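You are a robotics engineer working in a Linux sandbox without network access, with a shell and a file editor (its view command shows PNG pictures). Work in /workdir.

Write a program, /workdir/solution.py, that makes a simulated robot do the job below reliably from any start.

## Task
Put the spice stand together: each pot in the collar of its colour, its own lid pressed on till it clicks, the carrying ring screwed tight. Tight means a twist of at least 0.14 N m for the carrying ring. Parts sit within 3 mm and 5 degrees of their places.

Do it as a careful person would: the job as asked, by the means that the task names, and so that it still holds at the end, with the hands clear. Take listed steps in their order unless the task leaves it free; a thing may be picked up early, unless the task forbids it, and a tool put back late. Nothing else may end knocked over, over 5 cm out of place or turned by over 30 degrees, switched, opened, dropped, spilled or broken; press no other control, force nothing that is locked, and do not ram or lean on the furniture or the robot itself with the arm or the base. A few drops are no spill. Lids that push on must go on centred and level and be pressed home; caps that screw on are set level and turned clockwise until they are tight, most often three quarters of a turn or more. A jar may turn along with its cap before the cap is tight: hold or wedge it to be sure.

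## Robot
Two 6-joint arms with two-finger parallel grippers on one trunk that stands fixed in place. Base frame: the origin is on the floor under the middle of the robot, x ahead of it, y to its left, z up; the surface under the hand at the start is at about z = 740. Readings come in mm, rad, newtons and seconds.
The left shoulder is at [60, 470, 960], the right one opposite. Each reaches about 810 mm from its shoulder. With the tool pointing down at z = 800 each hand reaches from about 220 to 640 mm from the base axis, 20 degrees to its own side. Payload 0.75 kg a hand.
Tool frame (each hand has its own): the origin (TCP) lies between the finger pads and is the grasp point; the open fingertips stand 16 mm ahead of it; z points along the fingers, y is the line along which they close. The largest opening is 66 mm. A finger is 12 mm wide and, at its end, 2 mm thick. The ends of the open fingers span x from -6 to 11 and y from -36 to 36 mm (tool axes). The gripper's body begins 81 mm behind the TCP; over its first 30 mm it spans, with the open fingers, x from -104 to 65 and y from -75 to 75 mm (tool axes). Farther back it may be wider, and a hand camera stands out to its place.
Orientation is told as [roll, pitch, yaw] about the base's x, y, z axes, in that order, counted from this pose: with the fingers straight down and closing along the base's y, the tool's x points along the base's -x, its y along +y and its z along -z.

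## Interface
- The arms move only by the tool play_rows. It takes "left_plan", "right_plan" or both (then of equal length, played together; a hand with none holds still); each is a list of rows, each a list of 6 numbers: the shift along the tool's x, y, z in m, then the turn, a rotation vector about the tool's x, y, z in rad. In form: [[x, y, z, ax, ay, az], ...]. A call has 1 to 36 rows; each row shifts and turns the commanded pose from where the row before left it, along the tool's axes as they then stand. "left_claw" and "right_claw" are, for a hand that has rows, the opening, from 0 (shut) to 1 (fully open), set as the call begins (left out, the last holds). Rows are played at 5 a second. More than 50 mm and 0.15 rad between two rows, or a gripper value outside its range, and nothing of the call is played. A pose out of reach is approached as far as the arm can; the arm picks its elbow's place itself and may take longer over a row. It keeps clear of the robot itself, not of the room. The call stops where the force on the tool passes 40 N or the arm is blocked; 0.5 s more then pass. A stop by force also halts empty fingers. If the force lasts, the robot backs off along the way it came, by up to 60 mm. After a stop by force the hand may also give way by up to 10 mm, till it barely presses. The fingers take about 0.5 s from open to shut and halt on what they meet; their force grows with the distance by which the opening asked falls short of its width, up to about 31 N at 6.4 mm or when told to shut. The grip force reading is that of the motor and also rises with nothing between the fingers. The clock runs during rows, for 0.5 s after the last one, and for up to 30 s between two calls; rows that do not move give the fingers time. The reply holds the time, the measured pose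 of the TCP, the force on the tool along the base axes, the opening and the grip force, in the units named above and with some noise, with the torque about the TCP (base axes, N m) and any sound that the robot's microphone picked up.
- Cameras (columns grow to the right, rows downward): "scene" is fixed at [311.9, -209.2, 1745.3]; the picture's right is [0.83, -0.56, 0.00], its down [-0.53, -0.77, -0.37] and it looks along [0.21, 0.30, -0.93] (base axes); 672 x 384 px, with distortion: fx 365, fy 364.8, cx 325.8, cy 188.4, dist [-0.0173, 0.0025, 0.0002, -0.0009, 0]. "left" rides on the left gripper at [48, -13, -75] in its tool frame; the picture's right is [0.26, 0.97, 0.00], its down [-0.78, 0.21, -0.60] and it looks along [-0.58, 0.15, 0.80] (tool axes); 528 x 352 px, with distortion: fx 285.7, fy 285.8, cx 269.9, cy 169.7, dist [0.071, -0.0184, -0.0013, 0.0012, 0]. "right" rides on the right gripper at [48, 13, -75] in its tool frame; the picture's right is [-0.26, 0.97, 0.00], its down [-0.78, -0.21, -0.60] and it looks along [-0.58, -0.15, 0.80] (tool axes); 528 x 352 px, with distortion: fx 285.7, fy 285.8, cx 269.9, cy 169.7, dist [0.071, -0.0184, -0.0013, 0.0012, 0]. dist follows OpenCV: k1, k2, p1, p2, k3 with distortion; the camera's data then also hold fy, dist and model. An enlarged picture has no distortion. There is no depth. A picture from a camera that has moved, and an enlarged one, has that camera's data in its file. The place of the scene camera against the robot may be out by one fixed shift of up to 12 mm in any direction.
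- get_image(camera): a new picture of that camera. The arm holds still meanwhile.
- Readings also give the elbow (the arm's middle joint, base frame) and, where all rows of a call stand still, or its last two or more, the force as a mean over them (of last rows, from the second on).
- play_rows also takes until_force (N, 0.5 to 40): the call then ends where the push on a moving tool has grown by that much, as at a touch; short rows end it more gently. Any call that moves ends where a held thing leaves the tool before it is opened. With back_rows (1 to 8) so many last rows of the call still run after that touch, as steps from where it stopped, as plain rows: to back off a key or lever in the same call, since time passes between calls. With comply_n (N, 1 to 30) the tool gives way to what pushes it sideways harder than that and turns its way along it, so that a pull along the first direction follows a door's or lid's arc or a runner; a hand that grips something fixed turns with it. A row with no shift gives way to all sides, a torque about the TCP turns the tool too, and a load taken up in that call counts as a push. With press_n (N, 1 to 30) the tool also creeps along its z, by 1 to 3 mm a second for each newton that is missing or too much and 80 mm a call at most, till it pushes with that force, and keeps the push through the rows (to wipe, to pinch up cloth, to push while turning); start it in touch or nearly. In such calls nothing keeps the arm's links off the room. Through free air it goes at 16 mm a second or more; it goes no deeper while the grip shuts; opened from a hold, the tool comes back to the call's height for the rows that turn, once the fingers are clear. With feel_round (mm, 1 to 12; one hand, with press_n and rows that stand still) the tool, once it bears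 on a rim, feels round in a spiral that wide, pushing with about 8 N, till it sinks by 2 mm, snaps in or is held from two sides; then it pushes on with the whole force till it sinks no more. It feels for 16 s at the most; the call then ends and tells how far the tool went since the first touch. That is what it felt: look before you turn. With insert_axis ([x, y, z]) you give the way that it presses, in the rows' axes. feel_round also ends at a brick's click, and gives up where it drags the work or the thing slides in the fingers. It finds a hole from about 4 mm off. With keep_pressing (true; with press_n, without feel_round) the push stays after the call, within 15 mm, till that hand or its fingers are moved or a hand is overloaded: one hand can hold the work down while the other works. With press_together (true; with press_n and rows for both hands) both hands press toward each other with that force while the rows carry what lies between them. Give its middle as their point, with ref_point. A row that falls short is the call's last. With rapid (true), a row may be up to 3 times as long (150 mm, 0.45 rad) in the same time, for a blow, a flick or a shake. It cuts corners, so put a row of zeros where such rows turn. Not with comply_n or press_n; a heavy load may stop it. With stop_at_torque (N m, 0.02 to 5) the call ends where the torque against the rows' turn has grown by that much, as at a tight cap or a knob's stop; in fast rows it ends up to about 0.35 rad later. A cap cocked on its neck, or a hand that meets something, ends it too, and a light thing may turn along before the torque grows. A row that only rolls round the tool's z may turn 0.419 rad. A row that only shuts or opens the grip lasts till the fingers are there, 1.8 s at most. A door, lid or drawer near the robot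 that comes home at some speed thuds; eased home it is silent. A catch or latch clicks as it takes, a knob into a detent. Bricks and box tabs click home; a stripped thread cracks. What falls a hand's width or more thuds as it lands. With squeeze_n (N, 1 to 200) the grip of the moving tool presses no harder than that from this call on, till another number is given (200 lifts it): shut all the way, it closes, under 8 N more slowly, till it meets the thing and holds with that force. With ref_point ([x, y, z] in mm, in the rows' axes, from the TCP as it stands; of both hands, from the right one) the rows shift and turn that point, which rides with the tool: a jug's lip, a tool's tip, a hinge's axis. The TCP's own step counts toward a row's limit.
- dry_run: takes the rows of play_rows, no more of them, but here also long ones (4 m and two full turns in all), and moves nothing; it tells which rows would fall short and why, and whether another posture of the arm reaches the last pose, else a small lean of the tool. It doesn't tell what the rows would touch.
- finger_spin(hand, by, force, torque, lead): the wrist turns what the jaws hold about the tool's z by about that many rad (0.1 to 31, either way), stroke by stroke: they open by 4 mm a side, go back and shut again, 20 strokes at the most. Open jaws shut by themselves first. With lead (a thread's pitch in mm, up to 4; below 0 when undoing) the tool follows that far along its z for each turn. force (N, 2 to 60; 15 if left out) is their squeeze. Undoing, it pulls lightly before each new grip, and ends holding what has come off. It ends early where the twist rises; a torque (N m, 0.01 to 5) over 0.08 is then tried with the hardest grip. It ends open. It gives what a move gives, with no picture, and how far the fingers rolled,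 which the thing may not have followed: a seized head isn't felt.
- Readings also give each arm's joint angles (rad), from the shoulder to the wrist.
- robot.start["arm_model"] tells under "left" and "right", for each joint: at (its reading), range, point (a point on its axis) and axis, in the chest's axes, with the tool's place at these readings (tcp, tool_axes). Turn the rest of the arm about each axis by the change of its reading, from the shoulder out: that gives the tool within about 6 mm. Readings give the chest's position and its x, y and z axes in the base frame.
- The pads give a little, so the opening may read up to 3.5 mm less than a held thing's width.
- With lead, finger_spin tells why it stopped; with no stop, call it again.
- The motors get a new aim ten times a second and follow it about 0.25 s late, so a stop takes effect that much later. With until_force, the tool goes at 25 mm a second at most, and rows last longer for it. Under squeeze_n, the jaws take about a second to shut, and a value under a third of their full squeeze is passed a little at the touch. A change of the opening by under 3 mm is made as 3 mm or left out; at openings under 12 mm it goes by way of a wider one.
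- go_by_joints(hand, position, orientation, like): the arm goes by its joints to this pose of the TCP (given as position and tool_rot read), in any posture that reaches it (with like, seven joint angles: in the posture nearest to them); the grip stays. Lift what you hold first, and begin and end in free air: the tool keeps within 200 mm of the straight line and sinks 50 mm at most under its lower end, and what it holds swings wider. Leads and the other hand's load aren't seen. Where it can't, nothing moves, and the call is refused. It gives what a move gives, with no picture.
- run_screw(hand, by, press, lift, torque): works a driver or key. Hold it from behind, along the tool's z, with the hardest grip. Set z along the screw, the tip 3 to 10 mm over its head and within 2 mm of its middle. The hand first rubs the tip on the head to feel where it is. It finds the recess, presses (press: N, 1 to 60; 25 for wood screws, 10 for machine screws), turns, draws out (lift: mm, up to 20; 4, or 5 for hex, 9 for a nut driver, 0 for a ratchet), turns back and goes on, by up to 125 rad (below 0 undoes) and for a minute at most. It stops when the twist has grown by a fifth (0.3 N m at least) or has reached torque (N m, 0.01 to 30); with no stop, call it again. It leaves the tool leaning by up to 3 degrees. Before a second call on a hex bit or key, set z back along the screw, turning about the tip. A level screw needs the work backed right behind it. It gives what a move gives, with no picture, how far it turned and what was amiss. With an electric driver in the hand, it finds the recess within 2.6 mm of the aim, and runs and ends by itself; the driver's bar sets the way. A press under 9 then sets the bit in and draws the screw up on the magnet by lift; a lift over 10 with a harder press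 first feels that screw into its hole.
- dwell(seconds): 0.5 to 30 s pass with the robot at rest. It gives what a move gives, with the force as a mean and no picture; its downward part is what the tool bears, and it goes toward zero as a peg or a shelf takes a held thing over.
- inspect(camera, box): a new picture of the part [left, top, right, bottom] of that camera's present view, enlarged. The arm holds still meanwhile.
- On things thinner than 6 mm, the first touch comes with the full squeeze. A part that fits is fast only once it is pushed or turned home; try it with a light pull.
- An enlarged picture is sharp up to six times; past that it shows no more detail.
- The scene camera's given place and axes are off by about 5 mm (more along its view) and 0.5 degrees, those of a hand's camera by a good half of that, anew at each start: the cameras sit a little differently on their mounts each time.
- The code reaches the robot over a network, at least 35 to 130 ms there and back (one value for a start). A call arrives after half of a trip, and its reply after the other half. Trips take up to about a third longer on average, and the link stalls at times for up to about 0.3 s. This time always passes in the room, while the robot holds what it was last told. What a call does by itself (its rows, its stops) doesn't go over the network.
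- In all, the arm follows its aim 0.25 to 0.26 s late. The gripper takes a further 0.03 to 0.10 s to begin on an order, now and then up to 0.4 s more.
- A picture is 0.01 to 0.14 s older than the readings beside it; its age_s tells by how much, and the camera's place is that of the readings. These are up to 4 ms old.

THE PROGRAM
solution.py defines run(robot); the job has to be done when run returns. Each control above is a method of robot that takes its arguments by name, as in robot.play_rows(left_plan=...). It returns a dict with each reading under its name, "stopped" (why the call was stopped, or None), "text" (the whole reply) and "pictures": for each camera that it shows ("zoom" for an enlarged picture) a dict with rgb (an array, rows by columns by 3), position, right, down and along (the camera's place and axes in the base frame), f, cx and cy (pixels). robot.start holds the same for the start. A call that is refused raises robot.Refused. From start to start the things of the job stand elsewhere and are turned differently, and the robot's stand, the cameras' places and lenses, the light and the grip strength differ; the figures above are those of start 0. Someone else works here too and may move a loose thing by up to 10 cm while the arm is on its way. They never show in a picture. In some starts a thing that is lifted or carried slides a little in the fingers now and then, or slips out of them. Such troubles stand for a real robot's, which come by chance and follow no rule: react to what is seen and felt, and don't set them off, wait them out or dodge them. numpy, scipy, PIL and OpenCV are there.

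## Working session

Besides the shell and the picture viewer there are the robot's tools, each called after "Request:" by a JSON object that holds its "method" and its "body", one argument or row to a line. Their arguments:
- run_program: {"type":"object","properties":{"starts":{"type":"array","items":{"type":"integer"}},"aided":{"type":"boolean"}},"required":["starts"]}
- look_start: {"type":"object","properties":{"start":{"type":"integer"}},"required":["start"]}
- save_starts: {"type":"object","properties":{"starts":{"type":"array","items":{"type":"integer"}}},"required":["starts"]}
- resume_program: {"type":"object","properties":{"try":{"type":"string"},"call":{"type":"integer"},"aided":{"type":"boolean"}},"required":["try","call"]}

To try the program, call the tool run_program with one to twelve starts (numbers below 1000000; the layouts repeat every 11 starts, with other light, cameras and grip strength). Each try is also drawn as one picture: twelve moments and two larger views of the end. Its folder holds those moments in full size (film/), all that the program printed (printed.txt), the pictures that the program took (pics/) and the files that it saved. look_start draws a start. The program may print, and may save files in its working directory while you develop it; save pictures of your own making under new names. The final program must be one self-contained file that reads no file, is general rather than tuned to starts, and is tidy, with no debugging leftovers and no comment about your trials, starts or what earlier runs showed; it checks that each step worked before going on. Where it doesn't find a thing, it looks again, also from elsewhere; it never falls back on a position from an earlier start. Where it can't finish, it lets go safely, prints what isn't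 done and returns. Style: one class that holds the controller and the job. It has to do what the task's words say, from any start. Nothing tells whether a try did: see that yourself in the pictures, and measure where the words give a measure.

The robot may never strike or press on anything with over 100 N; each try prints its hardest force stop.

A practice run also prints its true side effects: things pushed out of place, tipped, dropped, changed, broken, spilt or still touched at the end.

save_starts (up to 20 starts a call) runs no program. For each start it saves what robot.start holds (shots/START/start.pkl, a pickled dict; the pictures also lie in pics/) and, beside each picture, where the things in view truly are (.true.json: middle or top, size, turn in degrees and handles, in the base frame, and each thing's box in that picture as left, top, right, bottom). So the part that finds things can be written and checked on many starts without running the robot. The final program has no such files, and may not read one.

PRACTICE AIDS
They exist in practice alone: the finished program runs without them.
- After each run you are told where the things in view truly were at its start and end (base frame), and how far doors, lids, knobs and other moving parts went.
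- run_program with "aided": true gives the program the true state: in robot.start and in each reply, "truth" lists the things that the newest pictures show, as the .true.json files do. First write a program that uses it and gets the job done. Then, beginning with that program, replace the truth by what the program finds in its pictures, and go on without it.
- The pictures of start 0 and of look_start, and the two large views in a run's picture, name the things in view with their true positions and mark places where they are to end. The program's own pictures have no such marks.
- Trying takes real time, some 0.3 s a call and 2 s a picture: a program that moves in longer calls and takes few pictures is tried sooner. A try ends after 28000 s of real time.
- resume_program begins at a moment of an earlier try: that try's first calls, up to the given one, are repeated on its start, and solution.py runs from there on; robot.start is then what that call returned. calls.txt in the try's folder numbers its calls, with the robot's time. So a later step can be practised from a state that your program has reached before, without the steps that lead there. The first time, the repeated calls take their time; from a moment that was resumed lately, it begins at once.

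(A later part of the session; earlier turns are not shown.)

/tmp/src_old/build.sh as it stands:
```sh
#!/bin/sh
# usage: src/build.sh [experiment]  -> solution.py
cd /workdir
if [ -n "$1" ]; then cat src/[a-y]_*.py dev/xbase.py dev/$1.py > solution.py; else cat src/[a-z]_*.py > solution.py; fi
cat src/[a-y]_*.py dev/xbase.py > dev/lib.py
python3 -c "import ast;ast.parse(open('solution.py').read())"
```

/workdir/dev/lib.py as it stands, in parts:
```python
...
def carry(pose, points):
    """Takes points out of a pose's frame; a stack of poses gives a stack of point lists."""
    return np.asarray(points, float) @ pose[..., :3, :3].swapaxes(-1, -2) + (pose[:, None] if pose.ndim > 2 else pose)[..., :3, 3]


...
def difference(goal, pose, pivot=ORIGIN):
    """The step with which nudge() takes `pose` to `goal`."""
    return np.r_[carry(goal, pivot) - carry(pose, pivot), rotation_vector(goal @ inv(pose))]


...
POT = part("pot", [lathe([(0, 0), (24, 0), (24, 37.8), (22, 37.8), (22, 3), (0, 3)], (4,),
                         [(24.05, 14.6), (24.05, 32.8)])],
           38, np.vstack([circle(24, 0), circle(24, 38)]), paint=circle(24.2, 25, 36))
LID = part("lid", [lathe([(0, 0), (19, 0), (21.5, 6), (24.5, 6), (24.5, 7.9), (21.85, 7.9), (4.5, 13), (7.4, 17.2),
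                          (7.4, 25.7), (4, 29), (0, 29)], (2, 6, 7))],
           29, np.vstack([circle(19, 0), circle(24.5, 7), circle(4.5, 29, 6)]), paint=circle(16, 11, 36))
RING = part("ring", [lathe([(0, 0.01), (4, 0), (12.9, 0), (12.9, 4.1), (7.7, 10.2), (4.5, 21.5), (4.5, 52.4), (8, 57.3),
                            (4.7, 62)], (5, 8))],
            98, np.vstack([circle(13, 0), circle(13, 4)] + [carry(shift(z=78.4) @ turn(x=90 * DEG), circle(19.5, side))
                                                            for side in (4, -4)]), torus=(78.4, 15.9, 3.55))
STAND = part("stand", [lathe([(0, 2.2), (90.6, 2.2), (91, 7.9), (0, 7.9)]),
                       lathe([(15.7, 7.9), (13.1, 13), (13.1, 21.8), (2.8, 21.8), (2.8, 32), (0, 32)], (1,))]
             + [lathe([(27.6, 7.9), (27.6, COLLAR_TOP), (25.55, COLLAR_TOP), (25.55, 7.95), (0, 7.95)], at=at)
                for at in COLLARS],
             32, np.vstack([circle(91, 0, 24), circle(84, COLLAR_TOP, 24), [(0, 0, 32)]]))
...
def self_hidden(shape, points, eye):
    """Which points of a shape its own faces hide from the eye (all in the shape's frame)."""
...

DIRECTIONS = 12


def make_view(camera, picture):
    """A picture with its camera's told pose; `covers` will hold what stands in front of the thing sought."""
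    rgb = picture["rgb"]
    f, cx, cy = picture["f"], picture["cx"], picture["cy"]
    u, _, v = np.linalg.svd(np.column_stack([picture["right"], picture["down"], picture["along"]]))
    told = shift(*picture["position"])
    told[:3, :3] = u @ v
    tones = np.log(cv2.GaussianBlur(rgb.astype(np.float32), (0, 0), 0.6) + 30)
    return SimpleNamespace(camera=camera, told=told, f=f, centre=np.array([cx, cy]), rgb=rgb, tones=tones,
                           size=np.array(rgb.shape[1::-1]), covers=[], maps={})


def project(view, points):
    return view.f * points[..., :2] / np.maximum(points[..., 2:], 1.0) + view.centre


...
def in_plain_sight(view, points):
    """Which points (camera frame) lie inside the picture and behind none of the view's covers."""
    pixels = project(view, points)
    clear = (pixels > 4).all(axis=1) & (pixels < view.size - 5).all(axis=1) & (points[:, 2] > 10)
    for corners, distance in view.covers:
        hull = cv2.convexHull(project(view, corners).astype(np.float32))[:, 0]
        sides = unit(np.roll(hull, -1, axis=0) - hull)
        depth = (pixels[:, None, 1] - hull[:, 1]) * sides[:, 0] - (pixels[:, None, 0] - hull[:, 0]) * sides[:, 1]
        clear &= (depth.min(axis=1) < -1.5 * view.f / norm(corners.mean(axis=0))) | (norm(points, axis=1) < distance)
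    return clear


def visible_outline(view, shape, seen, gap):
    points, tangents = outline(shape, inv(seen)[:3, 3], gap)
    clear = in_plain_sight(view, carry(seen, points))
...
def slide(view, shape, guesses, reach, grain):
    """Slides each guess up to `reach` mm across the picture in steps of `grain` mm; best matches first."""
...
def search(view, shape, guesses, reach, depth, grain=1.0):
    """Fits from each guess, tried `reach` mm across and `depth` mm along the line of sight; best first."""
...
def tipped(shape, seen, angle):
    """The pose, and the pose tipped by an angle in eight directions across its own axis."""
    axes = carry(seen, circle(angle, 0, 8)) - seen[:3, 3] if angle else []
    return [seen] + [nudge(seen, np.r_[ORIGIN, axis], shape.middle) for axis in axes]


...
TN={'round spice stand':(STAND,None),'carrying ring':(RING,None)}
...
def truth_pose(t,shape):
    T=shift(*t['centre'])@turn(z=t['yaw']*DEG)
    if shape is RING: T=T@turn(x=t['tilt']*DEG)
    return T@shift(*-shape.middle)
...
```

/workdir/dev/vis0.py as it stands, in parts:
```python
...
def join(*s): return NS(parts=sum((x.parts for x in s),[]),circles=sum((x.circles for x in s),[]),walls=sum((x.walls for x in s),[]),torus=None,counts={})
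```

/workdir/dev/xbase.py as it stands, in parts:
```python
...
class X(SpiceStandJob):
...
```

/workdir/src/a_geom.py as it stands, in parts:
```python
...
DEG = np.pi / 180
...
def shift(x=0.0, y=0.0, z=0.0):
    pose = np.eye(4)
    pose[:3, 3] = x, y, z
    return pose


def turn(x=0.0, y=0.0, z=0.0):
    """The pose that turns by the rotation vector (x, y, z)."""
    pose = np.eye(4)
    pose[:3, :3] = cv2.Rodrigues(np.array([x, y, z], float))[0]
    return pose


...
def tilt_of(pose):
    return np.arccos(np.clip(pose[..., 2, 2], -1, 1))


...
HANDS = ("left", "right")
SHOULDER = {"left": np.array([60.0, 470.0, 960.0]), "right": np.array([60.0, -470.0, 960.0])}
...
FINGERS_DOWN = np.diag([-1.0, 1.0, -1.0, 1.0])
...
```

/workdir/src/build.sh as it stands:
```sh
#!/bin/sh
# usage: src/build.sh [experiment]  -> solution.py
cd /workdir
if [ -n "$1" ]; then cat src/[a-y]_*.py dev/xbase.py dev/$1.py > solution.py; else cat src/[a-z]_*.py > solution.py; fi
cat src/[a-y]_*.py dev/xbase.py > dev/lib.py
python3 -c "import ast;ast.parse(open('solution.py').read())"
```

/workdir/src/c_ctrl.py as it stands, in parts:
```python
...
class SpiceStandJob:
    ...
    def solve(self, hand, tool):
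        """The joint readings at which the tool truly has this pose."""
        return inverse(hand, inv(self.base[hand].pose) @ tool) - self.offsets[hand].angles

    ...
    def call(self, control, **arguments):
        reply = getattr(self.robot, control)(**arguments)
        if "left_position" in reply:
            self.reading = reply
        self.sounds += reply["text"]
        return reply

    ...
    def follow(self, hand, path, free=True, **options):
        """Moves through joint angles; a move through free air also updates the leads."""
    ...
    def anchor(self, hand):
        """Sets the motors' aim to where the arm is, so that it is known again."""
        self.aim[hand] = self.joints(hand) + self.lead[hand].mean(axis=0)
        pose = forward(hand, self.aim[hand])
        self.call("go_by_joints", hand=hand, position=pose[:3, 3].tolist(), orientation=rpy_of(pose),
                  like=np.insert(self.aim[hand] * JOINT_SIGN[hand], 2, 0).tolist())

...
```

View /tmp/m.png

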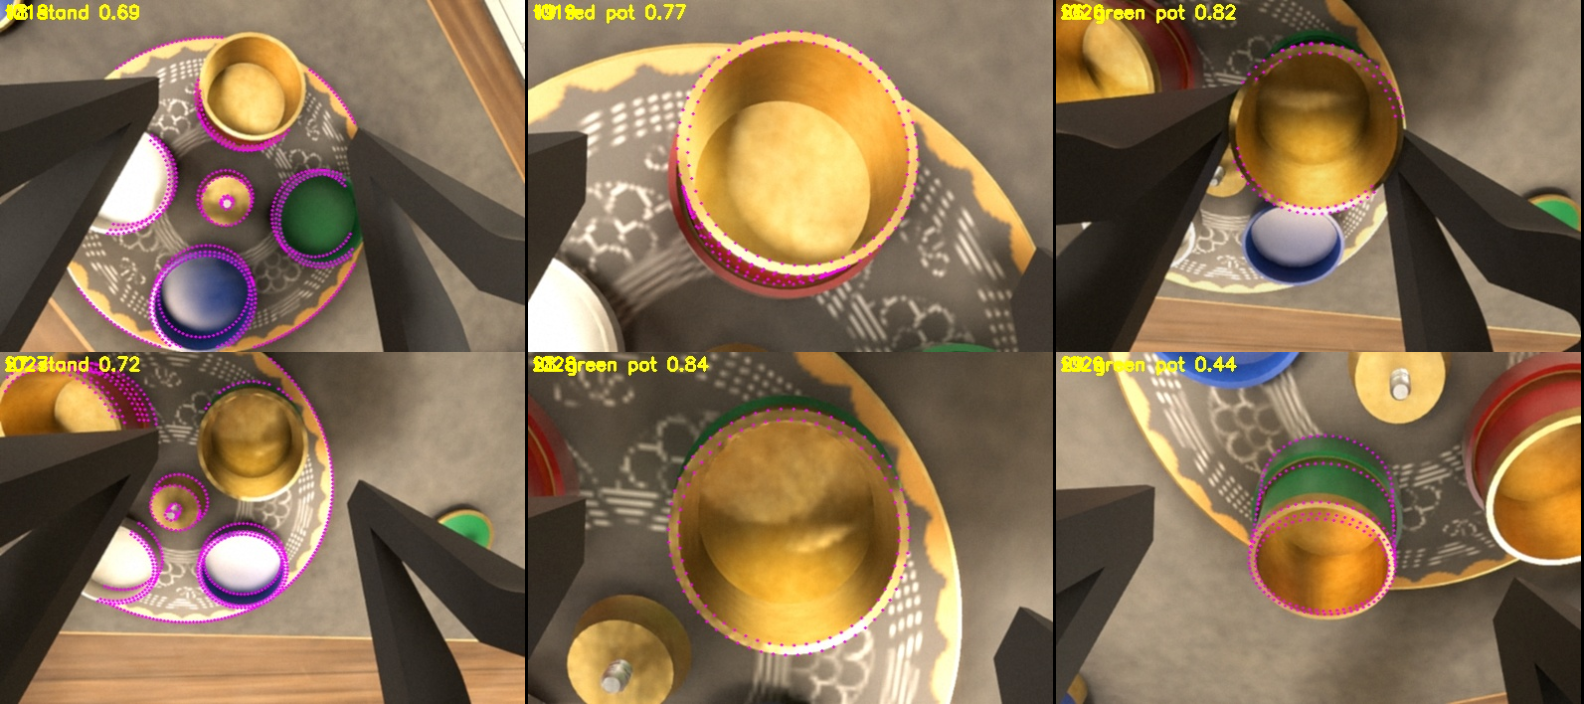

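```bash
cd /workdir && cat /tmp/t.py; ls shots/0 shots/0/pics; python3 - <<'E'
import sys,json,glob
sys.path.insert(0,'dev')
from lib import *
for k in range(11):
    T={}
    for st in (k,k+11):
      for f in glob.glob(f'shots/{st}/pics/*.true.json'):
        j=json.load(open(f))
        for t in (j if isinstance(j,list) else j.get('things',j)): T.setdefault(t['name'],t)
    c=np.array(T['round spice stand']['centre'][:2]); obs=[]
    for n,(sh,col) in TN.items():
        if sh is STAND or n not in T: continue
        P=carry(truth_pose(T[n],sh),sh.hull)[:,:2]; obs.append((n,P))
    out=[]
    for lim,xm in ((566,50),(566,65),(566,80),(572,65)):
        best=None
        for x in np.arange(c[0]-xm,c[0]+26,5):
            r2=lim**2-(x-60)**2
            y=470-np.sqrt(r2); g=np.array([x,max(y,c[1])])
            path=np.linspace(c,g,12)
            bl=[n for n,P in obs if norm(P[:,None]-path,axis=2).min()<91+7]
            cost=norm(g-c)+300*len(bl)
            if best is None or cost<best[0]: best=(cost,g-c,bl)
        out.append('%s %s'%(best[1],best[2]))
    print(k,len(obs),c,' | '.join(out))
E
```

```text
import sys,pickle,json,glob,time; sys.path.insert(0,'/workdir/dev')
from lib import *
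for st in range(11):
    start=pickle.load(open(f'/workdir/shots/{st}/start.pkl','rb'))
    t=json.load(open(glob.glob(f'/workdir/shots/{st}/pics/*scene.true.json')[0]))
    if isinstance(t,dict): t=t.get('things',t)
    start['truth']=t
    s=X(SimpleNamespace(start=start)); s.from_truth()
    c=s.stand.pose[:2,3]; sh=SHOULDER['left'][:2]; s.stand.pose[:2,3]=sh+unit(c-sh)*562
    out=[]
    t0=time.time()
    for th in s.things:
        g=s.best_grasp(th); out.append('%s:%s'%(th.name[:1]+th.kind[0],g and '%s%.0f/%.0f'%(g.hand[0],g.cost,180-tilt_of(th.pose@g.local)/DEG)))
    print(st,' '.join(out),'%.1f'%(time.time()-t0))
shots/0:
pics
start.pkl

shots/0/pics:
000_left.json
000_left.png
000_left.true.json
000_right.json
000_right.png
000_right.true.json
000_scene.json
000_scene.png
000_scene.true.json
0 9 [537. 129.] [-15.  14.] [] | [-15.  14.] [] | [-15.  14.] [] | [-10.   10.7] []
1 9 [546.  77.] [-45.   38.2] [] | [-45.   38.2] [] | [-45.   38.2] [] | [-40.   34.9] []
2 9 [536. 113.] [-25.  15.] [] | [-25.  15.] [] | [-25.  15.] [] | [-20.   11.7] []
3 9 [560.  33.] [-50.   93.7] [] | [-65.   74.9] [] | [-75.   63.2] [] | [-65.   65.6] []
4 9 [560.  25.] [-50.  101.7] ['red spice pot', 'red pot lid'] | [-65.   82.9] ['red pot lid'] | [-75.   71.2] ['red pot lid'] | [-65.   73.6] ['red pot lid']
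5 9 [543.  13.] [-50.   92.5] ['blue pot lid'] | [-65.   75.4] ['blue pot lid'] | [-70.  70.] ['blue pot lid'] | [-65.   66.5] ['blue pot lid']
6 9 [560.  75.] [-50.   51.7] ['green spice pot'] | [-55.   45.2] [] | [-55.   45.2] [] | [-50.   41.9] []
7 9 [551.  22.] [-50.   93.2] ['red pot lid'] | [-65.   75.3] ['red pot lid'] | [-75.   64.2] ['red pot lid'] | [-65.   66.3] ['red pot lid']
8 9 [537.  50.] [-50.   48.5] [] | [-50.   48.5] [] | [-50.   48.5] [] | [-50.   39.4] []
9 9 [552. 100.] [-40.   29.3] [] | [-40.   29.3] [] | [-40.   29.3] [] | [-35.  26.] []
10 9 [539. 115.] [-25.  17.] [] | [-25.  17.] [] | [-25.  17.] [] | [-20.   13.7] []
```

```bash
cd /workdir
cat > dev/x8.py <<'E'

def run(robot):
    s=X(robot); s.home=shift(550,0,750); s.anchor('left'); s.anchor('right')
    for h in HANDS: s.follow(h,[s.solve(h,shift(*(SHOULDER[h]+(280,0,20)))@FINGERS_DOWN)],rest=2)
    out=[]
    lens=s.lens['scene']; spots=np.array([(x,y,750) for x in range(230,791,40) for y in range(-560,601,40)])
    px=project(lens,carry(inv(lens.told),spots)).clip(0,lens.size); tile=lens.size/3.5
    lo,hi=px.min(axis=0),px.max(axis=0)
    for c in product(*(np.linspace(a,b-t,int((b-a-t)/(t-6))+2) for a,b,t in zip(lo,hi,tile))):
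        if (np.abs(px-c-tile/2)<tile/2).all(axis=1).any():
            r=s.call('inspect',camera='scene',box=[int(v) for v in np.r_[c,c+tile]]); out.append(r['pictures']['zoom'])
    r=s.call('get_image',camera='scene')
    pickle.dump(dict(tiles=out,truth=s.truth,full=r['pictures']['scene']),open('tiles.pkl','wb')); print(len(out))
E
src/build.sh x8; python3 - <<'E'
import pickle
for k in range(20):
    s=pickle.load(open(f'/workdir/shots/{k}/start.pkl','rb')); print(k,s['left_position'],s['right_position'],s['left_grip_width'])
E
```

```text
0 [449.3, 318.4, 1006.9] [352.4, -28.6, 988.4] 66.1
1 [367.5, 199.5, 987.7] [337.0, -108.5, 1003.9] 66.0
2 [369.2, 196.1, 986.5] [348.8, -55.2, 960.2] 66.0
3 [370.1, 195.3, 1018.8] [344.3, -81.4, 982.7] 66.0
4 [330.6, 126.8, 997.4] [260.6, -125.4, 1076.8] 65.9
5 [339.5, 99.1, 994.2] [327.6, -134.6, 1043.2] 65.9
6 [318.3, 155.6, 1054.8] [344.5, -82.9, 1029.0] 65.9
7 [329.5, 130.5, 997.9] [272.0, -100.0, 1070.2] 66.0
8 [350.7, 228.7, 1047.6] [348.7, -692.3, 1060.0] 66.0
9 [352.0, 225.3, 1065.6] [287.6, -34.5, 1057.3] 66.1
10 [417.9, 316.7, 1000.1] [343.6, -86.6, 1029.4] 66.0
11 [428.6, 272.1, 1031.6] [346.7, -71.1, 1020.1] 65.9
12 [370.8, 192.9, 993.0] [284.8, -56.3, 1078.4] 66.0
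13 [417.4, 231.1, 983.8] [348.9, -58.6, 1021.1] 66.0
14 [379.0, 257.0, 1008.2] [283.7, -62.2, 1065.6] 65.9
15 [313.3, 166.1, 1076.4] [273.2, -95.9, 1072.9] 66.0
16 [326.4, 136.5, 992.7] [355.9, -220.5, 1057.6] 66.0
17 [321.8, 148.0, 1039.3] [349.7, -691.7, 1063.1] 65.9
18 [381.9, 170.0, 961.2] [274.5, -92.3, 1064.3] 66.0
19 [374.6, 185.9, 986.6] [347.5, -691.5, 1014.9] 66.0
```

Request:
{"method": "run_program", "body": {
  "starts": [2,6,7,9,15,16,19,14],
  "aided": true
}}

```text
start 2: the program ran to its end; ended at 10 s after 20 calls; force stops 0; side effects: none; picture: runs/030_start2/film.png
truly, at the start (base frame, mm): round spice stand middle [536.0, 113.0, 766.0], turned -85.0 degrees; red spice pot middle [669.0, -50.0, 769.0], turned 105.0 degrees; green spice pot middle [680.0, 264.0, 769.0], turned -43.0 degrees; blue spice pot middle [521.0, -309.0, 765.0], turned -126.0 degrees; white spice pot middle [652.0, 350.0, 769.0], turned -19.0 degrees; red pot lid middle [476.0, 395.0, 764.0], turned 15.0 degrees; green pot lid middle [489.0, -207.0, 764.0], turned -31.0 degrees; blue pot lid middle [423.0, -31.0, 764.0], turned -163.0 degrees; white pot lid middle [423.0, -126.0, 764.0], turned -163.0 degrees; carrying ring middle [588.0, -266.0, 759.0], turned -100.0 degrees; grey felt board middle [559.0, 88.0, 750.0], turned -90.0 degrees
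truly, at the end (base frame, mm): round spice stand middle [536.0, 113.0, 766.0], turned -85.0 degrees; red spice pot middle [669.0, -50.0, 769.0], turned 105.0 degrees; green spice pot middle [680.0, 264.0, 769.0], turned -43.0 degrees; blue spice pot middle [521.0, -309.0, 765.0], turned -126.0 degrees; white spice pot middle [652.0, 350.0, 769.0], turned -19.0 degrees; red pot lid middle [476.0, 395.0, 764.0], turned 15.0 degrees; green pot lid middle [489.0, -207.0, 764.0], turned -31.0 degrees; blue pot lid middle [423.0, -31.0, 764.0], turned -163.0 degrees; white pot lid middle [423.0, -126.0, 764.0], turned -163.0 degrees; carrying ring middle [588.0, -266.0, 759.0], turned -100.0 degrees
15

start 6: the program ran to its end; ended at 11 s after 21 calls; force stops 0; side effects: none; picture: runs/030_start6/film.png
truly, at the start (base frame, mm): round spice stand middle [560.0, 75.0, 766.0], turned -90.0 degrees; red spice pot middle [593.0, -100.0, 769.0], turned -114.0 degrees; green spice pot middle [587.0, 212.0, 769.0], turned -78.0 degrees; blue spice pot middle [672.0, -214.0, 769.0], turned 43.0 degrees; white spice pot middle [554.0, 415.0, 769.0], turned 39.0 degrees; red pot lid middle [419.0, 317.0, 764.0], turned -173.0 degrees; green pot lid middle [512.0, -322.0, 760.0], turned 68.0 degrees; blue pot lid middle [459.0, 389.0, 764.0], turned 157.0 degrees; white pot lid middle [482.0, -150.0, 764.0], turned 47.0 degrees; carrying ring middle [617.0, -312.0, 754.0], turned 67.0 degrees; grey felt board middle [560.0, 75.0, 750.0], turned -90.0 degrees
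truly, at the end (base frame, mm): round spice stand middle [560.0, 75.0, 766.0], turned -90.0 degrees; red spice pot middle [593.0, -100.0, 769.0], turned -114.0 degrees; green spice pot middle [587.0, 212.0, 769.0], turned -78.0 degrees; blue spice pot middle [672.0, -214.0, 769.0], turned 43.0 degrees; white spice pot middle [554.0, 415.0, 769.0], turned 39.0 degrees; red pot lid middle [419.0, 317.0, 764.0], turned -173.0 degrees; green pot lid middle [512.0, -322.0, 760.0], turned 68.0 degrees; blue pot lid middle [459.0, 389.0, 764.0], turned 157.0 degrees; white pot lid middle [482.0, -150.0, 764.0], turned 47.0 degrees; carrying ring middle [617.0, -312.0, 754.0], turned 67.0 degrees
16

start 7: the program ran to its end; ended at 8 s after 17 calls; force stops 0; side effects: none; picture: runs/030_start7/film.png
truly, at the start (base frame, mm): round spice stand middle [551.0, 22.0, 766.0], turned -91.0 degrees; red spice pot middle [601.0, -176.0, 769.0], turned 82.0 degrees; green spice pot middle [609.0, 216.0, 769.0], turned -100.0 degrees; blue spice pot middle [571.0, -373.0, 765.0], turned 21.0 degrees; white spice pot middle [541.0, 306.0, 769.0], turned 115.0 degrees; red pot lid middle [428.0, 195.0, 764.0], turned -10.0 degrees; green pot lid middle [446.0, -107.0, 764.0], turned 173.0 degrees; blue pot lid middle [459.0, 300.0, 764.0], turned 46.0 degrees; white pot lid middle [475.0, -367.0, 761.0], turned -168.0 degrees; carrying ring middle [587.0, -279.0, 759.0], turned -155.0 degrees; grey felt board middle [551.0, 22.0, 750.0], turned -91.0 degrees
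truly, at the end (base frame, mm): round spice stand middle [551.0, 22.0, 766.0], turned -91.0 degrees; red spice pot middle [601.0, -176.0, 769.0], turned 82.0 degrees; green spice pot middle [609.0, 216.0, 769.0], turned -100.0 degrees; blue spice pot middle [571.0, -373.0, 765.0], turned 21.0 degrees; white spice pot middle [541.0, 306.0, 769.0], turned 115.0 degrees; red pot lid middle [428.0, 195.0, 764.0], turned -10.0 degrees; green pot lid middle [446.0, -107.0, 764.0], turned 173.0 degrees; blue pot lid middle [459.0, 300.0, 764.0], turned 46.0 degrees; white pot lid middle [475.0, -367.0, 761.0], turned -168.0 degrees; carrying ring middle [587.0, -279.0, 759.0], turned -155.0 degrees
12

start 9: the program ran to its end; ended at 8 s after 17 calls; force stops 0; side effects: none; picture: runs/030_start9/film.png
truly, at the start (base frame, mm): round spice stand middle [552.0, 100.0, 766.0], turned -6.0 degrees; red spice pot middle [611.0, -48.0, 769.0], turned -88.0 degrees; green spice pot middle [622.0, 274.0, 769.0], turned 101.0 degrees; blue spice pot middle [605.0, -286.0, 765.0], turned 93.0 degrees; white spice pot middle [568.0, 357.0, 769.0], turned -122.0 degrees; red pot lid middle [476.0, 421.0, 764.0], turned -176.0 degrees; green pot lid middle [423.0, -180.0, 764.0], turned 112.0 degrees; blue pot lid middle [443.0, 241.0, 764.0], turned 85.0 degrees; white pot lid middle [414.0, -38.0, 764.0], turned 7.0 degrees; carrying ring middle [522.0, -135.0, 759.0], turned -8.0 degrees; grey felt board middle [551.0, 110.0, 750.0], turned -88.0 degrees
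truly, at the end (base frame, mm): round spice stand middle [552.0, 100.0, 766.0], turned -6.0 degrees; red spice pot middle [611.0, -48.0, 769.0], turned -88.0 degrees; green spice pot middle [622.0, 274.0, 769.0], turned 101.0 degrees; blue spice pot middle [605.0, -286.0, 765.0], turned 93.0 degrees; white spice pot middle [568.0, 357.0, 769.0], turned -122.0 degrees; red pot lid middle [476.0, 421.0, 764.0], turned -176.0 degrees; green pot lid middle [423.0, -180.0, 764.0], turned 112.0 degrees; blue pot lid middle [443.0, 241.0, 764.0], turned 85.0 degrees; white pot lid middle [414.0, -38.0, 764.0], turned 7.0 degrees; carrying ring middle [522.0, -135.0, 759.0], turned -8.0 degrees
12

start 15: the program ran to its end; ended at 10 s after 17 calls; force stops 0; side effects: none; picture: runs/030_start15/film.png
truly, at the start (base frame, mm): round spice stand middle [560.0, 25.0, 766.0], turned -90.0 degrees; red spice pot middle [588.0, 205.0, 769.0], turned 55.0 degrees; green spice pot middle [690.0, 214.0, 769.0], turned -137.0 degrees; blue spice pot middle [530.0, -207.0, 769.0], turned 93.0 degrees; white spice pot middle [600.0, 297.0, 769.0], turned 139.0 degrees; red pot lid middle [430.0, 181.0, 764.0], turned 148.0 degrees; green pot lid middle [487.0, -288.0, 764.0], turned -24.0 degrees; blue pot lid middle [437.0, 281.0, 764.0], turned 49.0 degrees; white pot lid middle [439.0, -178.0, 764.0], turned 57.0 degrees; carrying ring middle [614.0, -292.0, 759.0], turned 154.0 degrees; grey felt board middle [560.0, 25.0, 750.0], turned -90.0 degrees
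truly, at the end (base frame, mm): round spice stand middle [560.0, 25.0, 766.0], turned -90.0 degrees; red spice pot middle [588.0, 205.0, 769.0], turned 55.0 degrees; green spice pot middle [690.0, 214.0, 769.0], turned -137.0 degrees; blue spice pot middle [530.0, -207.0, 769.0], turned 93.0 degrees; white spice pot middle [600.0, 297.0, 769.0], turned 139.0 degrees; red pot lid middle [430.0, 181.0, 764.0], turned 148.0 degrees; green pot lid middle [487.0, -288.0, 764.0], turned -24.0 degrees; blue pot lid middle [437.0, 281.0, 764.0], turned 49.0 degrees; white pot lid middle [439.0, -178.0, 764.0], turned 57.0 degrees; carrying ring middle [614.0, -292.0, 759.0], turned 154.0 degrees
12

start 16: the program ran to its end; ended at 9 s after 17 calls; force stops 0; side effects: none; picture: runs/030_start16/film.png
truly, at the start (base frame, mm): round spice stand middle [543.0, 13.0, 766.0], turned -88.0 degrees; red spice pot middle [672.0, 69.0, 769.0], turned -94.0 degrees; green spice pot middle [635.0, -130.0, 769.0], turned 99.0 degrees; blue spice pot middle [624.0, -349.0, 769.0], turned 89.0 degrees; white spice pot middle [531.0, 352.0, 769.0], turned -127.0 degrees; red pot lid middle [456.0, 245.0, 764.0], turned -171.0 degrees; green pot lid middle [460.0, -276.0, 764.0], turned 166.0 degrees; blue pot lid middle [417.0, 161.0, 764.0], turned 112.0 degrees; white pot lid middle [404.0, -150.0, 764.0], turned -130.0 degrees; carrying ring middle [525.0, -150.0, 759.0], turned -72.0 degrees; grey felt board middle [543.0, 13.0, 750.0], turned -88.0 degrees
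truly, at the end (base frame, mm): round spice stand middle [543.0, 13.0, 766.0], turned -88.0 degrees; red spice pot middle [672.0, 69.0, 769.0], turned -94.0 degrees; green spice pot middle [635.0, -130.0, 769.0], turned 99.0 degrees; blue spice pot middle [624.0, -349.0, 769.0], turned 89.0 degrees; white spice pot middle [531.0, 352.0, 769.0], turned -127.0 degrees; red pot lid middle [456.0, 245.0, 764.0], turned -171.0 degrees; green pot lid middle [460.0, -276.0, 764.0], turned 166.0 degrees; blue pot lid middle [417.0, 161.0, 764.0], turned 112.0 degrees; white pot lid middle [404.0, -150.0, 764.0], turned -130.0 degrees; carrying ring middle [525.0, -150.0, 759.0], turned -72.0 degrees
12

start 19: the program ran to its end; ended at 9 s after 17 calls; force stops 0; side effects: none; picture: runs/030_start19/film.png
truly, at the start (base frame, mm): round spice stand middle [537.0, 50.0, 766.0], turned -92.0 degrees; red spice pot middle [638.0, -129.0, 769.0], turned 137.0 degrees; green spice pot middle [596.0, 208.0, 769.0], turned -92.0 degrees; blue spice pot middle [636.0, -282.0, 769.0], turned -171.0 degrees; white spice pot middle [543.0, 285.0, 769.0], turned 3.0 degrees; red pot lid middle [401.0, 232.0, 764.0], turned -145.0 degrees; green pot lid middle [438.0, -229.0, 764.0], turned -142.0 degrees; blue pot lid middle [478.0, 256.0, 764.0], turned -92.0 degrees; white pot lid middle [407.0, -84.0, 764.0], turned -51.0 degrees; carrying ring middle [628.0, -209.0, 759.0], turned 133.0 degrees; grey felt board middle [537.0, 50.0, 750.0], turned -92.0 degrees
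truly, at the end (base frame, mm): round spice stand middle [537.0, 50.0, 766.0], turned -92.0 degrees; red spice pot middle [638.0, -129.0, 769.0], turned 137.0 degrees; green spice pot middle [596.0, 208.0, 769.0], turned -92.0 degrees; blue spice pot middle [636.0, -282.0, 769.0], turned -171.0 degrees; white spice pot middle [543.0, 285.0, 769.0], turned 3.0 degrees; red pot lid middle [401.0, 232.0, 764.0], turned -145.0 degrees; green pot lid middle [438.0, -229.0, 764.0], turned -142.0 degrees; blue pot lid middle [478.0, 256.0, 764.0], turned -92.0 degrees; white pot lid middle [407.0, -84.0, 764.0], turned -51.0 degrees; carrying ring middle [628.0, -209.0, 759.0], turned 133.0 degrees
12

start 14: the program ran to its end; ended at 9 s after 17 calls; force stops 0; side effects: none; picture: runs/030_start14/film.png
truly, at the start (base frame, mm): round spice stand middle [560.0, 33.0, 766.0], turned 90.0 degrees; red spice pot middle [700.0, 202.0, 769.0], turned 76.0 degrees; green spice pot middle [588.0, 238.0, 769.0], turned -129.0 degrees; blue spice pot middle [579.0, -222.0, 769.0], turned 73.0 degrees; white spice pot middle [614.0, 360.0, 769.0], turned 84.0 degrees; red pot lid middle [464.0, 277.0, 764.0], turned 173.0 degrees; green pot lid middle [412.0, -184.0, 764.0], turned 40.0 degrees; blue pot lid middle [485.0, 376.0, 764.0], turned -140.0 degrees; white pot lid middle [488.0, -106.0, 764.0], turned -152.0 degrees; carrying ring middle [681.0, -224.0, 757.0], turned -140.0 degrees; grey felt board middle [559.0, 48.0, 750.0], turned -92.0 degrees
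truly, at the end (base frame, mm): round spice stand middle [560.0, 33.0, 766.0], turned 90.0 degrees; red spice pot middle [700.0, 202.0, 769.0], turned 76.0 degrees; green spice pot middle [588.0, 238.0, 769.0], turned -129.0 degrees; blue spice pot middle [579.0, -222.0, 769.0], turned 73.0 degrees; white spice pot middle [614.0, 360.0, 769.0], turned 84.0 degrees; red pot lid middle [464.0, 277.0, 764.0], turned 173.0 degrees; green pot lid middle [412.0, -184.0, 764.0], turned 40.0 degrees; blue pot lid middle [485.0, 376.0, 764.0], turned -140.0 degrees; white pot lid middle [488.0, -106.0, 764.0], turned -152.0 degrees; carrying ring middle [681.0, -224.0, 757.0], turned -140.0 degrees
12
```

```bash
cd /workdir && ls runs/030_start2 && python3 - <<'E'
import re
p='src/b_vision.py'; s=open(p).read()
s=s.replace('''    return SimpleNamespace(camera=camera, told=told, f=f, centre=np.array([cx, cy]), rgb=rgb, tones=tones,
                           size=np.array(rgb.shape[1::-1]), covers=[], maps={})
''','''    return SimpleNamespace(camera=camera, told=told, f=f, centre=np.array([cx, cy]), rgb=rgb, tones=tones,
                           size=np.array(rgb.shape[1::-1]), covers=[], screen=None, maps={})
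''')
s=s.replace('''    """A picture with its camera's told pose; `covers` will hold what stands in front of the thing sought."""''','''    """A picture with its camera's told pose. `covers` (convex hulls) and `screen` (a shape) may hide a thing."""''')
s=s.replace('''(norm(points, axis=1) < distance)
    return clear
''','''(norm(points, axis=1) < distance)
    if view.screen:
        shape, to_shape = view.screen
        clear &= ~self_hidden(shape, carry(to_shape, points), to_shape[:3, 3])
    return clear
''')
s+='''

def chart_of(views, camera, area):
    """Pieces together views taken from one camera pose into a top view of the area that holds these points."""
    pose = shift(*camera[:3, 3]) @ FINGERS_DOWN
    chart = SimpleNamespace(f=(camera[2, 3] - area[0, 2]) / CHART_GRAIN, centre=np.zeros(2))
    pixels = project(chart, carry(inv(pose), area))
    chart.centre = 80 - pixels.min(axis=0)
    size = tuple(np.ptp(pixels, axis=0).astype(int) + 160)
    canvas = np.zeros((*size[::-1], 3), np.uint8)
    for view in views:
        lenses = [np.array([[v.f, 0, v.centre[0]], [0, v.f, v.centre[1]], [0, 0, 1]]) for v in (chart, view)]
        warp = lenses[0] @ (inv(pose) @ camera)[:3, :3] @ inv(lenses[1])
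        cv2.warpPerspective(view.rgb, warp, size, canvas, borderMode=cv2.BORDER_TRANSPARENT)
    return make_view(None, dict(zip(("right", "down", "along", "position"), pose[:3].T), rgb=canvas, f=chart.f,
                                cx=chart.centre[0], cy=chart.centre[1]))


def scan(chart, shape, attitudes, spots, pitch, count):
    """The best fits of a shape that rests in one of these attitudes near spots that lie `pitch` apart."""
    rests = [shift(*-carry(attitude, shape.middle)[:2], -carry(attitude, shape.hull)[:, 2].min()) @ attitude
             for attitude in attitudes]
    to_camera, peaks = inv(chart.told), []
    for seen in slide(chart, shape, [to_camera @ shift(*spot) @ rest for rest in rests for spot in spots], pitch / 2 + 2, 1.5):
        if len(peaks) < count and all(norm(difference(seen, peak, shape.middle)[:2]) > 20 for peak in peaks):
            peaks.append(seen)
    return peaks
'''
s=s.replace("DIRECTIONS = 12\n","DIRECTIONS = 12\nCHART_GRAIN = 0.75\n")
open(p,'w').write(s)
E
src/build.sh x8; cat > dev/scan1.py <<'E'
import sys,pickle,glob,time; sys.path.insert(0,'/workdir/dev')
from lib import *
def load(st):
    d=pickle.load(open(f'/workdir/runs/030_start{st}/tiles.pkl','rb')); views=[make_view('scene',p) for p in d['tiles']]
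    area=np.array([(x,y,750.) for x in range(240,791,60) for y in range(-540,601,60)])
    return chart_of(views,views[0].told,area),area,d['truth'],views
if __name__=='__main__':
  ims=[]
  for st in (2,6,7,19):
    c,area,truth,views=load(st); print(c.size,[np.abs(v.told-views[0].told).max() for v in views[:3]],views[0].f)
    ims.append(cv2.resize(c.rgb[:,:,::-1],(440,840),interpolation=cv2.INTER_AREA))
  cv2.imwrite('/tmp/m.png',np.hstack(ims))
E
python3 dev/scan1.py
```

```text
calls.txt
film
film.png
joints.txt
pics
printed.txt
solution.py
tiles.pkl
[ 880 1680] [np.float64(0.0), np.float64(0.0), np.float64(0.0)] 1799.6
[ 880 1680] [np.float64(0.0), np.float64(0.0), np.float64(0.0)] 1685.4
[ 879 1680] [np.float64(0.0), np.float64(0.0), np.float64(0.0)] 1500.5
[ 880 1680] [np.float64(0.0), np.float64(0.0), np.float64(0.0)] 1505.0
```

View /tmp/m.png

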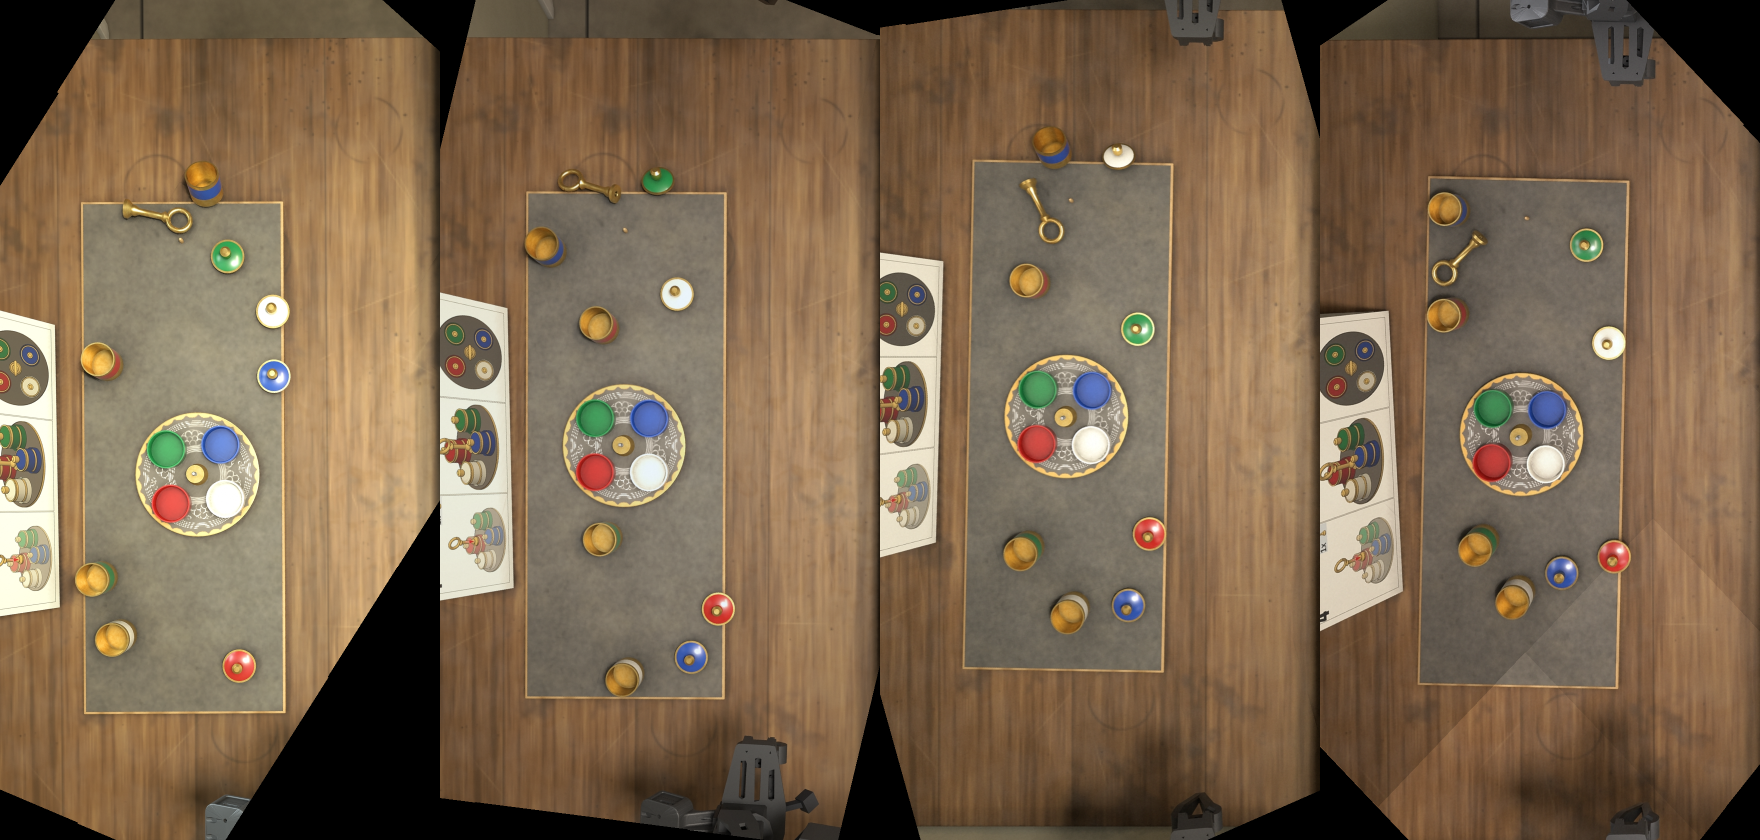

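```bash
cd /workdir && cat > dev/scan2.py <<'E'
from scan1 import *
ATT={'stand':[turn(z=a*DEG) for a in range(0,90,10)],
 'pot':[np.eye(4),turn(x=np.pi)]+[turn(z=a*DEG)@turn(x=t*DEG) for t,step in((22,60),(90,20)) for a in range(0,360,step)],
 'lid':[np.eye(4)]+[turn(z=a*DEG)@turn(x=t*DEG) for t,step in((22,60),(134,30)) for a in range(0,360,step)],
 'ring':[turn(z=a*DEG)@turn(x=t*DEG) for t,step,top in((0,30,180),(95.4,6,360)) for a in range(0,top,step)]}
for st in map(int,sys.argv[1:]):
    c,area,truth,views=load(st)
    print('start',st)
    for sh,n in((STAND,2),(LID,8),(POT,12),(RING,5)):
        t0=time.time(); peaks=scan(c,sh,ATT[sh.name],area,60,n); t1=time.time()
        fits=sorted([search(c,sh,tipped(sh,p,10*DEG*(sh is not STAND)),5,0)[0] for p in peaks],key=lambda f:-f.score)
        out=[]
        for f in fits:
            P=c.told@f.seen; m=carry(P,sh.middle); name,d=min(((k,norm(m[:2]-t['centre'][:2])) for k,t in truth.items() if k in TN),key=lambda a:a[1])
            tag=(TN[name][1] or '')[:1]+TN[name][0].name[0].upper() if d<35 else '--'
            out.append('%s %.2f d%.0f z%.0f t%.0f'%(tag,f.score,d,carry(P,sh.hull)[:,2].min()-750,tilt_of(P)/DEG))
        print('  ',sh.name,'%.1f+%.1fs'%(t1-t0,time.time()-t1),' | '.join(out))
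E
cd dev; python3 scan2.py 2 6 7 19
```

```text
start 2
   stand 1.9+0.3s S 0.67 d3 z12 t0 | -- 0.28 d88 z-14 t7
   lid 1.9+1.4s bL 0.96 d4 z11 t1 | rL 0.92 d2 z11 t0 | wL 0.92 d5 z15 t1 | gL 0.90 d6 z12 t0 | wP 0.74 d13 z14 t140 | rP 0.67 d32 z-17 t132 | -- 0.61 d61 z2 t143 | -- 0.61 d61 z3 t146
   pot 2.2+1.8s -- 0.93 d72 z114 t169 | bL 0.87 d8 z-20 t14 | wL 0.85 d5 z-3 t19 | rL 0.85 d8 z-31 t16 | -- 0.84 d57 z45 t13 | -- 0.82 d45 z55 t18 | rP 0.80 d27 z-29 t24 | -- 0.80 d52 z37 t16 | gP 0.79 d17 z-13 t22 | gL 0.78 d12 z-26 t23 | wP 0.78 d5 z6 t170 | bP 0.71 d9 z-4 t16
   ring 8.4+0.9s R 0.66 d10 z5 t96 | -- 0.58 d81 z-11 t2 | -- 0.47 d81 z-12 t8 | -- 0.43 d48 z-4 t86 | -- 0.43 d37 z-9 t85
start 6
   stand 1.9+0.2s S 0.78 d6 z2 t1 | -- 0.34 d81 z-0 t2
   lid 1.9+1.1s rL 0.95 d6 z2 t1 | bL 0.94 d6 z-1 t0 | wL 0.92 d5 z9 t1 | gL 0.74 d5 z-1 t18 | gP 0.71 d14 z3 t137 | rP 0.67 d16 z7 t138 | wP 0.66 d17 z-21 t144 | bP 0.55 d17 z6 t8
   pot 2.2+1.5s wL 0.86 d14 z-39 t18 | gP 0.86 d13 z-19 t17 | rL 0.86 d4 z-27 t12 | bL 0.85 d9 z-46 t17 | -- 0.81 d63 z36 t14 | wP 0.81 d7 z2 t0 | -- 0.79 d48 z49 t18 | rP 0.76 d31 z-56 t20 | -- 0.73 d48 z26 t16 | bP 0.68 d7 z4 t1 | -- 0.67 d65 z73 t169 | -- 0.51 d162 z46 t89
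   ring 8.6+0.8s R 0.55 d8 z-16 t102 | -- 0.54 d70 z-28 t7 | -- 0.51 d144 z68 t9 | -- 0.48 d63 z-42 t12 | -- 0.47 d78 z-1 t10
start 7
   stand 2.1+0.3s S 0.78 d6 z8 t0 | -- 0.33 d85 z3 t2
   lid 2.0+1.2s gL 0.94 d5 z9 t0 | rL 0.91 d6 z9 t0 | bL 0.91 d7 z7 t1 | wL 0.73 d6 z11 t26 | rP 0.73 d15 z8 t143 | wP 0.65 d14 z20 t132 | -- 0.59 d60 z12 t142 | gP 0.57 d6 z14 t41
   pot 2.2+1.8s gL 0.86 d6 z-10 t9 | rP 0.86 d19 z-22 t19 | rL 0.83 d14 z-38 t18 | -- 0.82 d59 z39 t14 | -- 0.81 d52 z49 t18 | -- 0.80 d46 z46 t20 | wP 0.78 d6 z10 t0 | -- 0.76 d56 z70 t15 | gP 0.72 d6 z8 t1 | bL 0.71 d10 z-21 t19 | bP 0.66 d6 z-8 t18 | wL 0.54 d28 z-86 t17
   ring 8.6+1.0s -- 0.54 d83 z-23 t9 | R 0.49 d14 z-21 t100 | -- 0.46 d82 z-9 t12 | -- 0.46 d86 z-40 t15 | -- 0.32 d39 z7 t92
start 19
   stand 2.0+0.2s S 0.78 d4 z8 t0 | -- 0.34 d75 z8 t2
   lid 2.0+1.4s gL 0.94 d4 z10 t0 | wL 0.91 d5 z12 t1 | rL 0.89 d5 z7 t0 | bL 0.88 d5 z7 t0 | rP 0.72 d8 z16 t135 | bP 0.66 d13 z7 t132 | -- 0.64 d47 z15 t142 | gP 0.63 d6 z16 t129
   pot 2.3+2.0s gL 0.86 d4 z-16 t11 | wL 0.85 d4 z-12 t12 | bP 0.83 d31 z-59 t21 | -- 0.79 d78 z55 t19 | rP 0.77 d2 z9 t1 | -- 0.76 d56 z32 t22 | rL 0.76 d2 z-30 t23 | bL 0.76 d16 z-59 t25 | wP 0.76 d5 z8 t0 | gP 0.74 d3 z7 t1 | -- 0.73 d38 z32 t26 | -- 0.70 d61 z63 t18
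   ring 8.8+0.9s R 0.58 d4 z-2 t96 | -- 0.53 d89 z7 t13 | -- 0.52 d88 z-11 t9 | -- 0.52 d89 z3 t10 | -- 0.39 d37 z-36 t93
```

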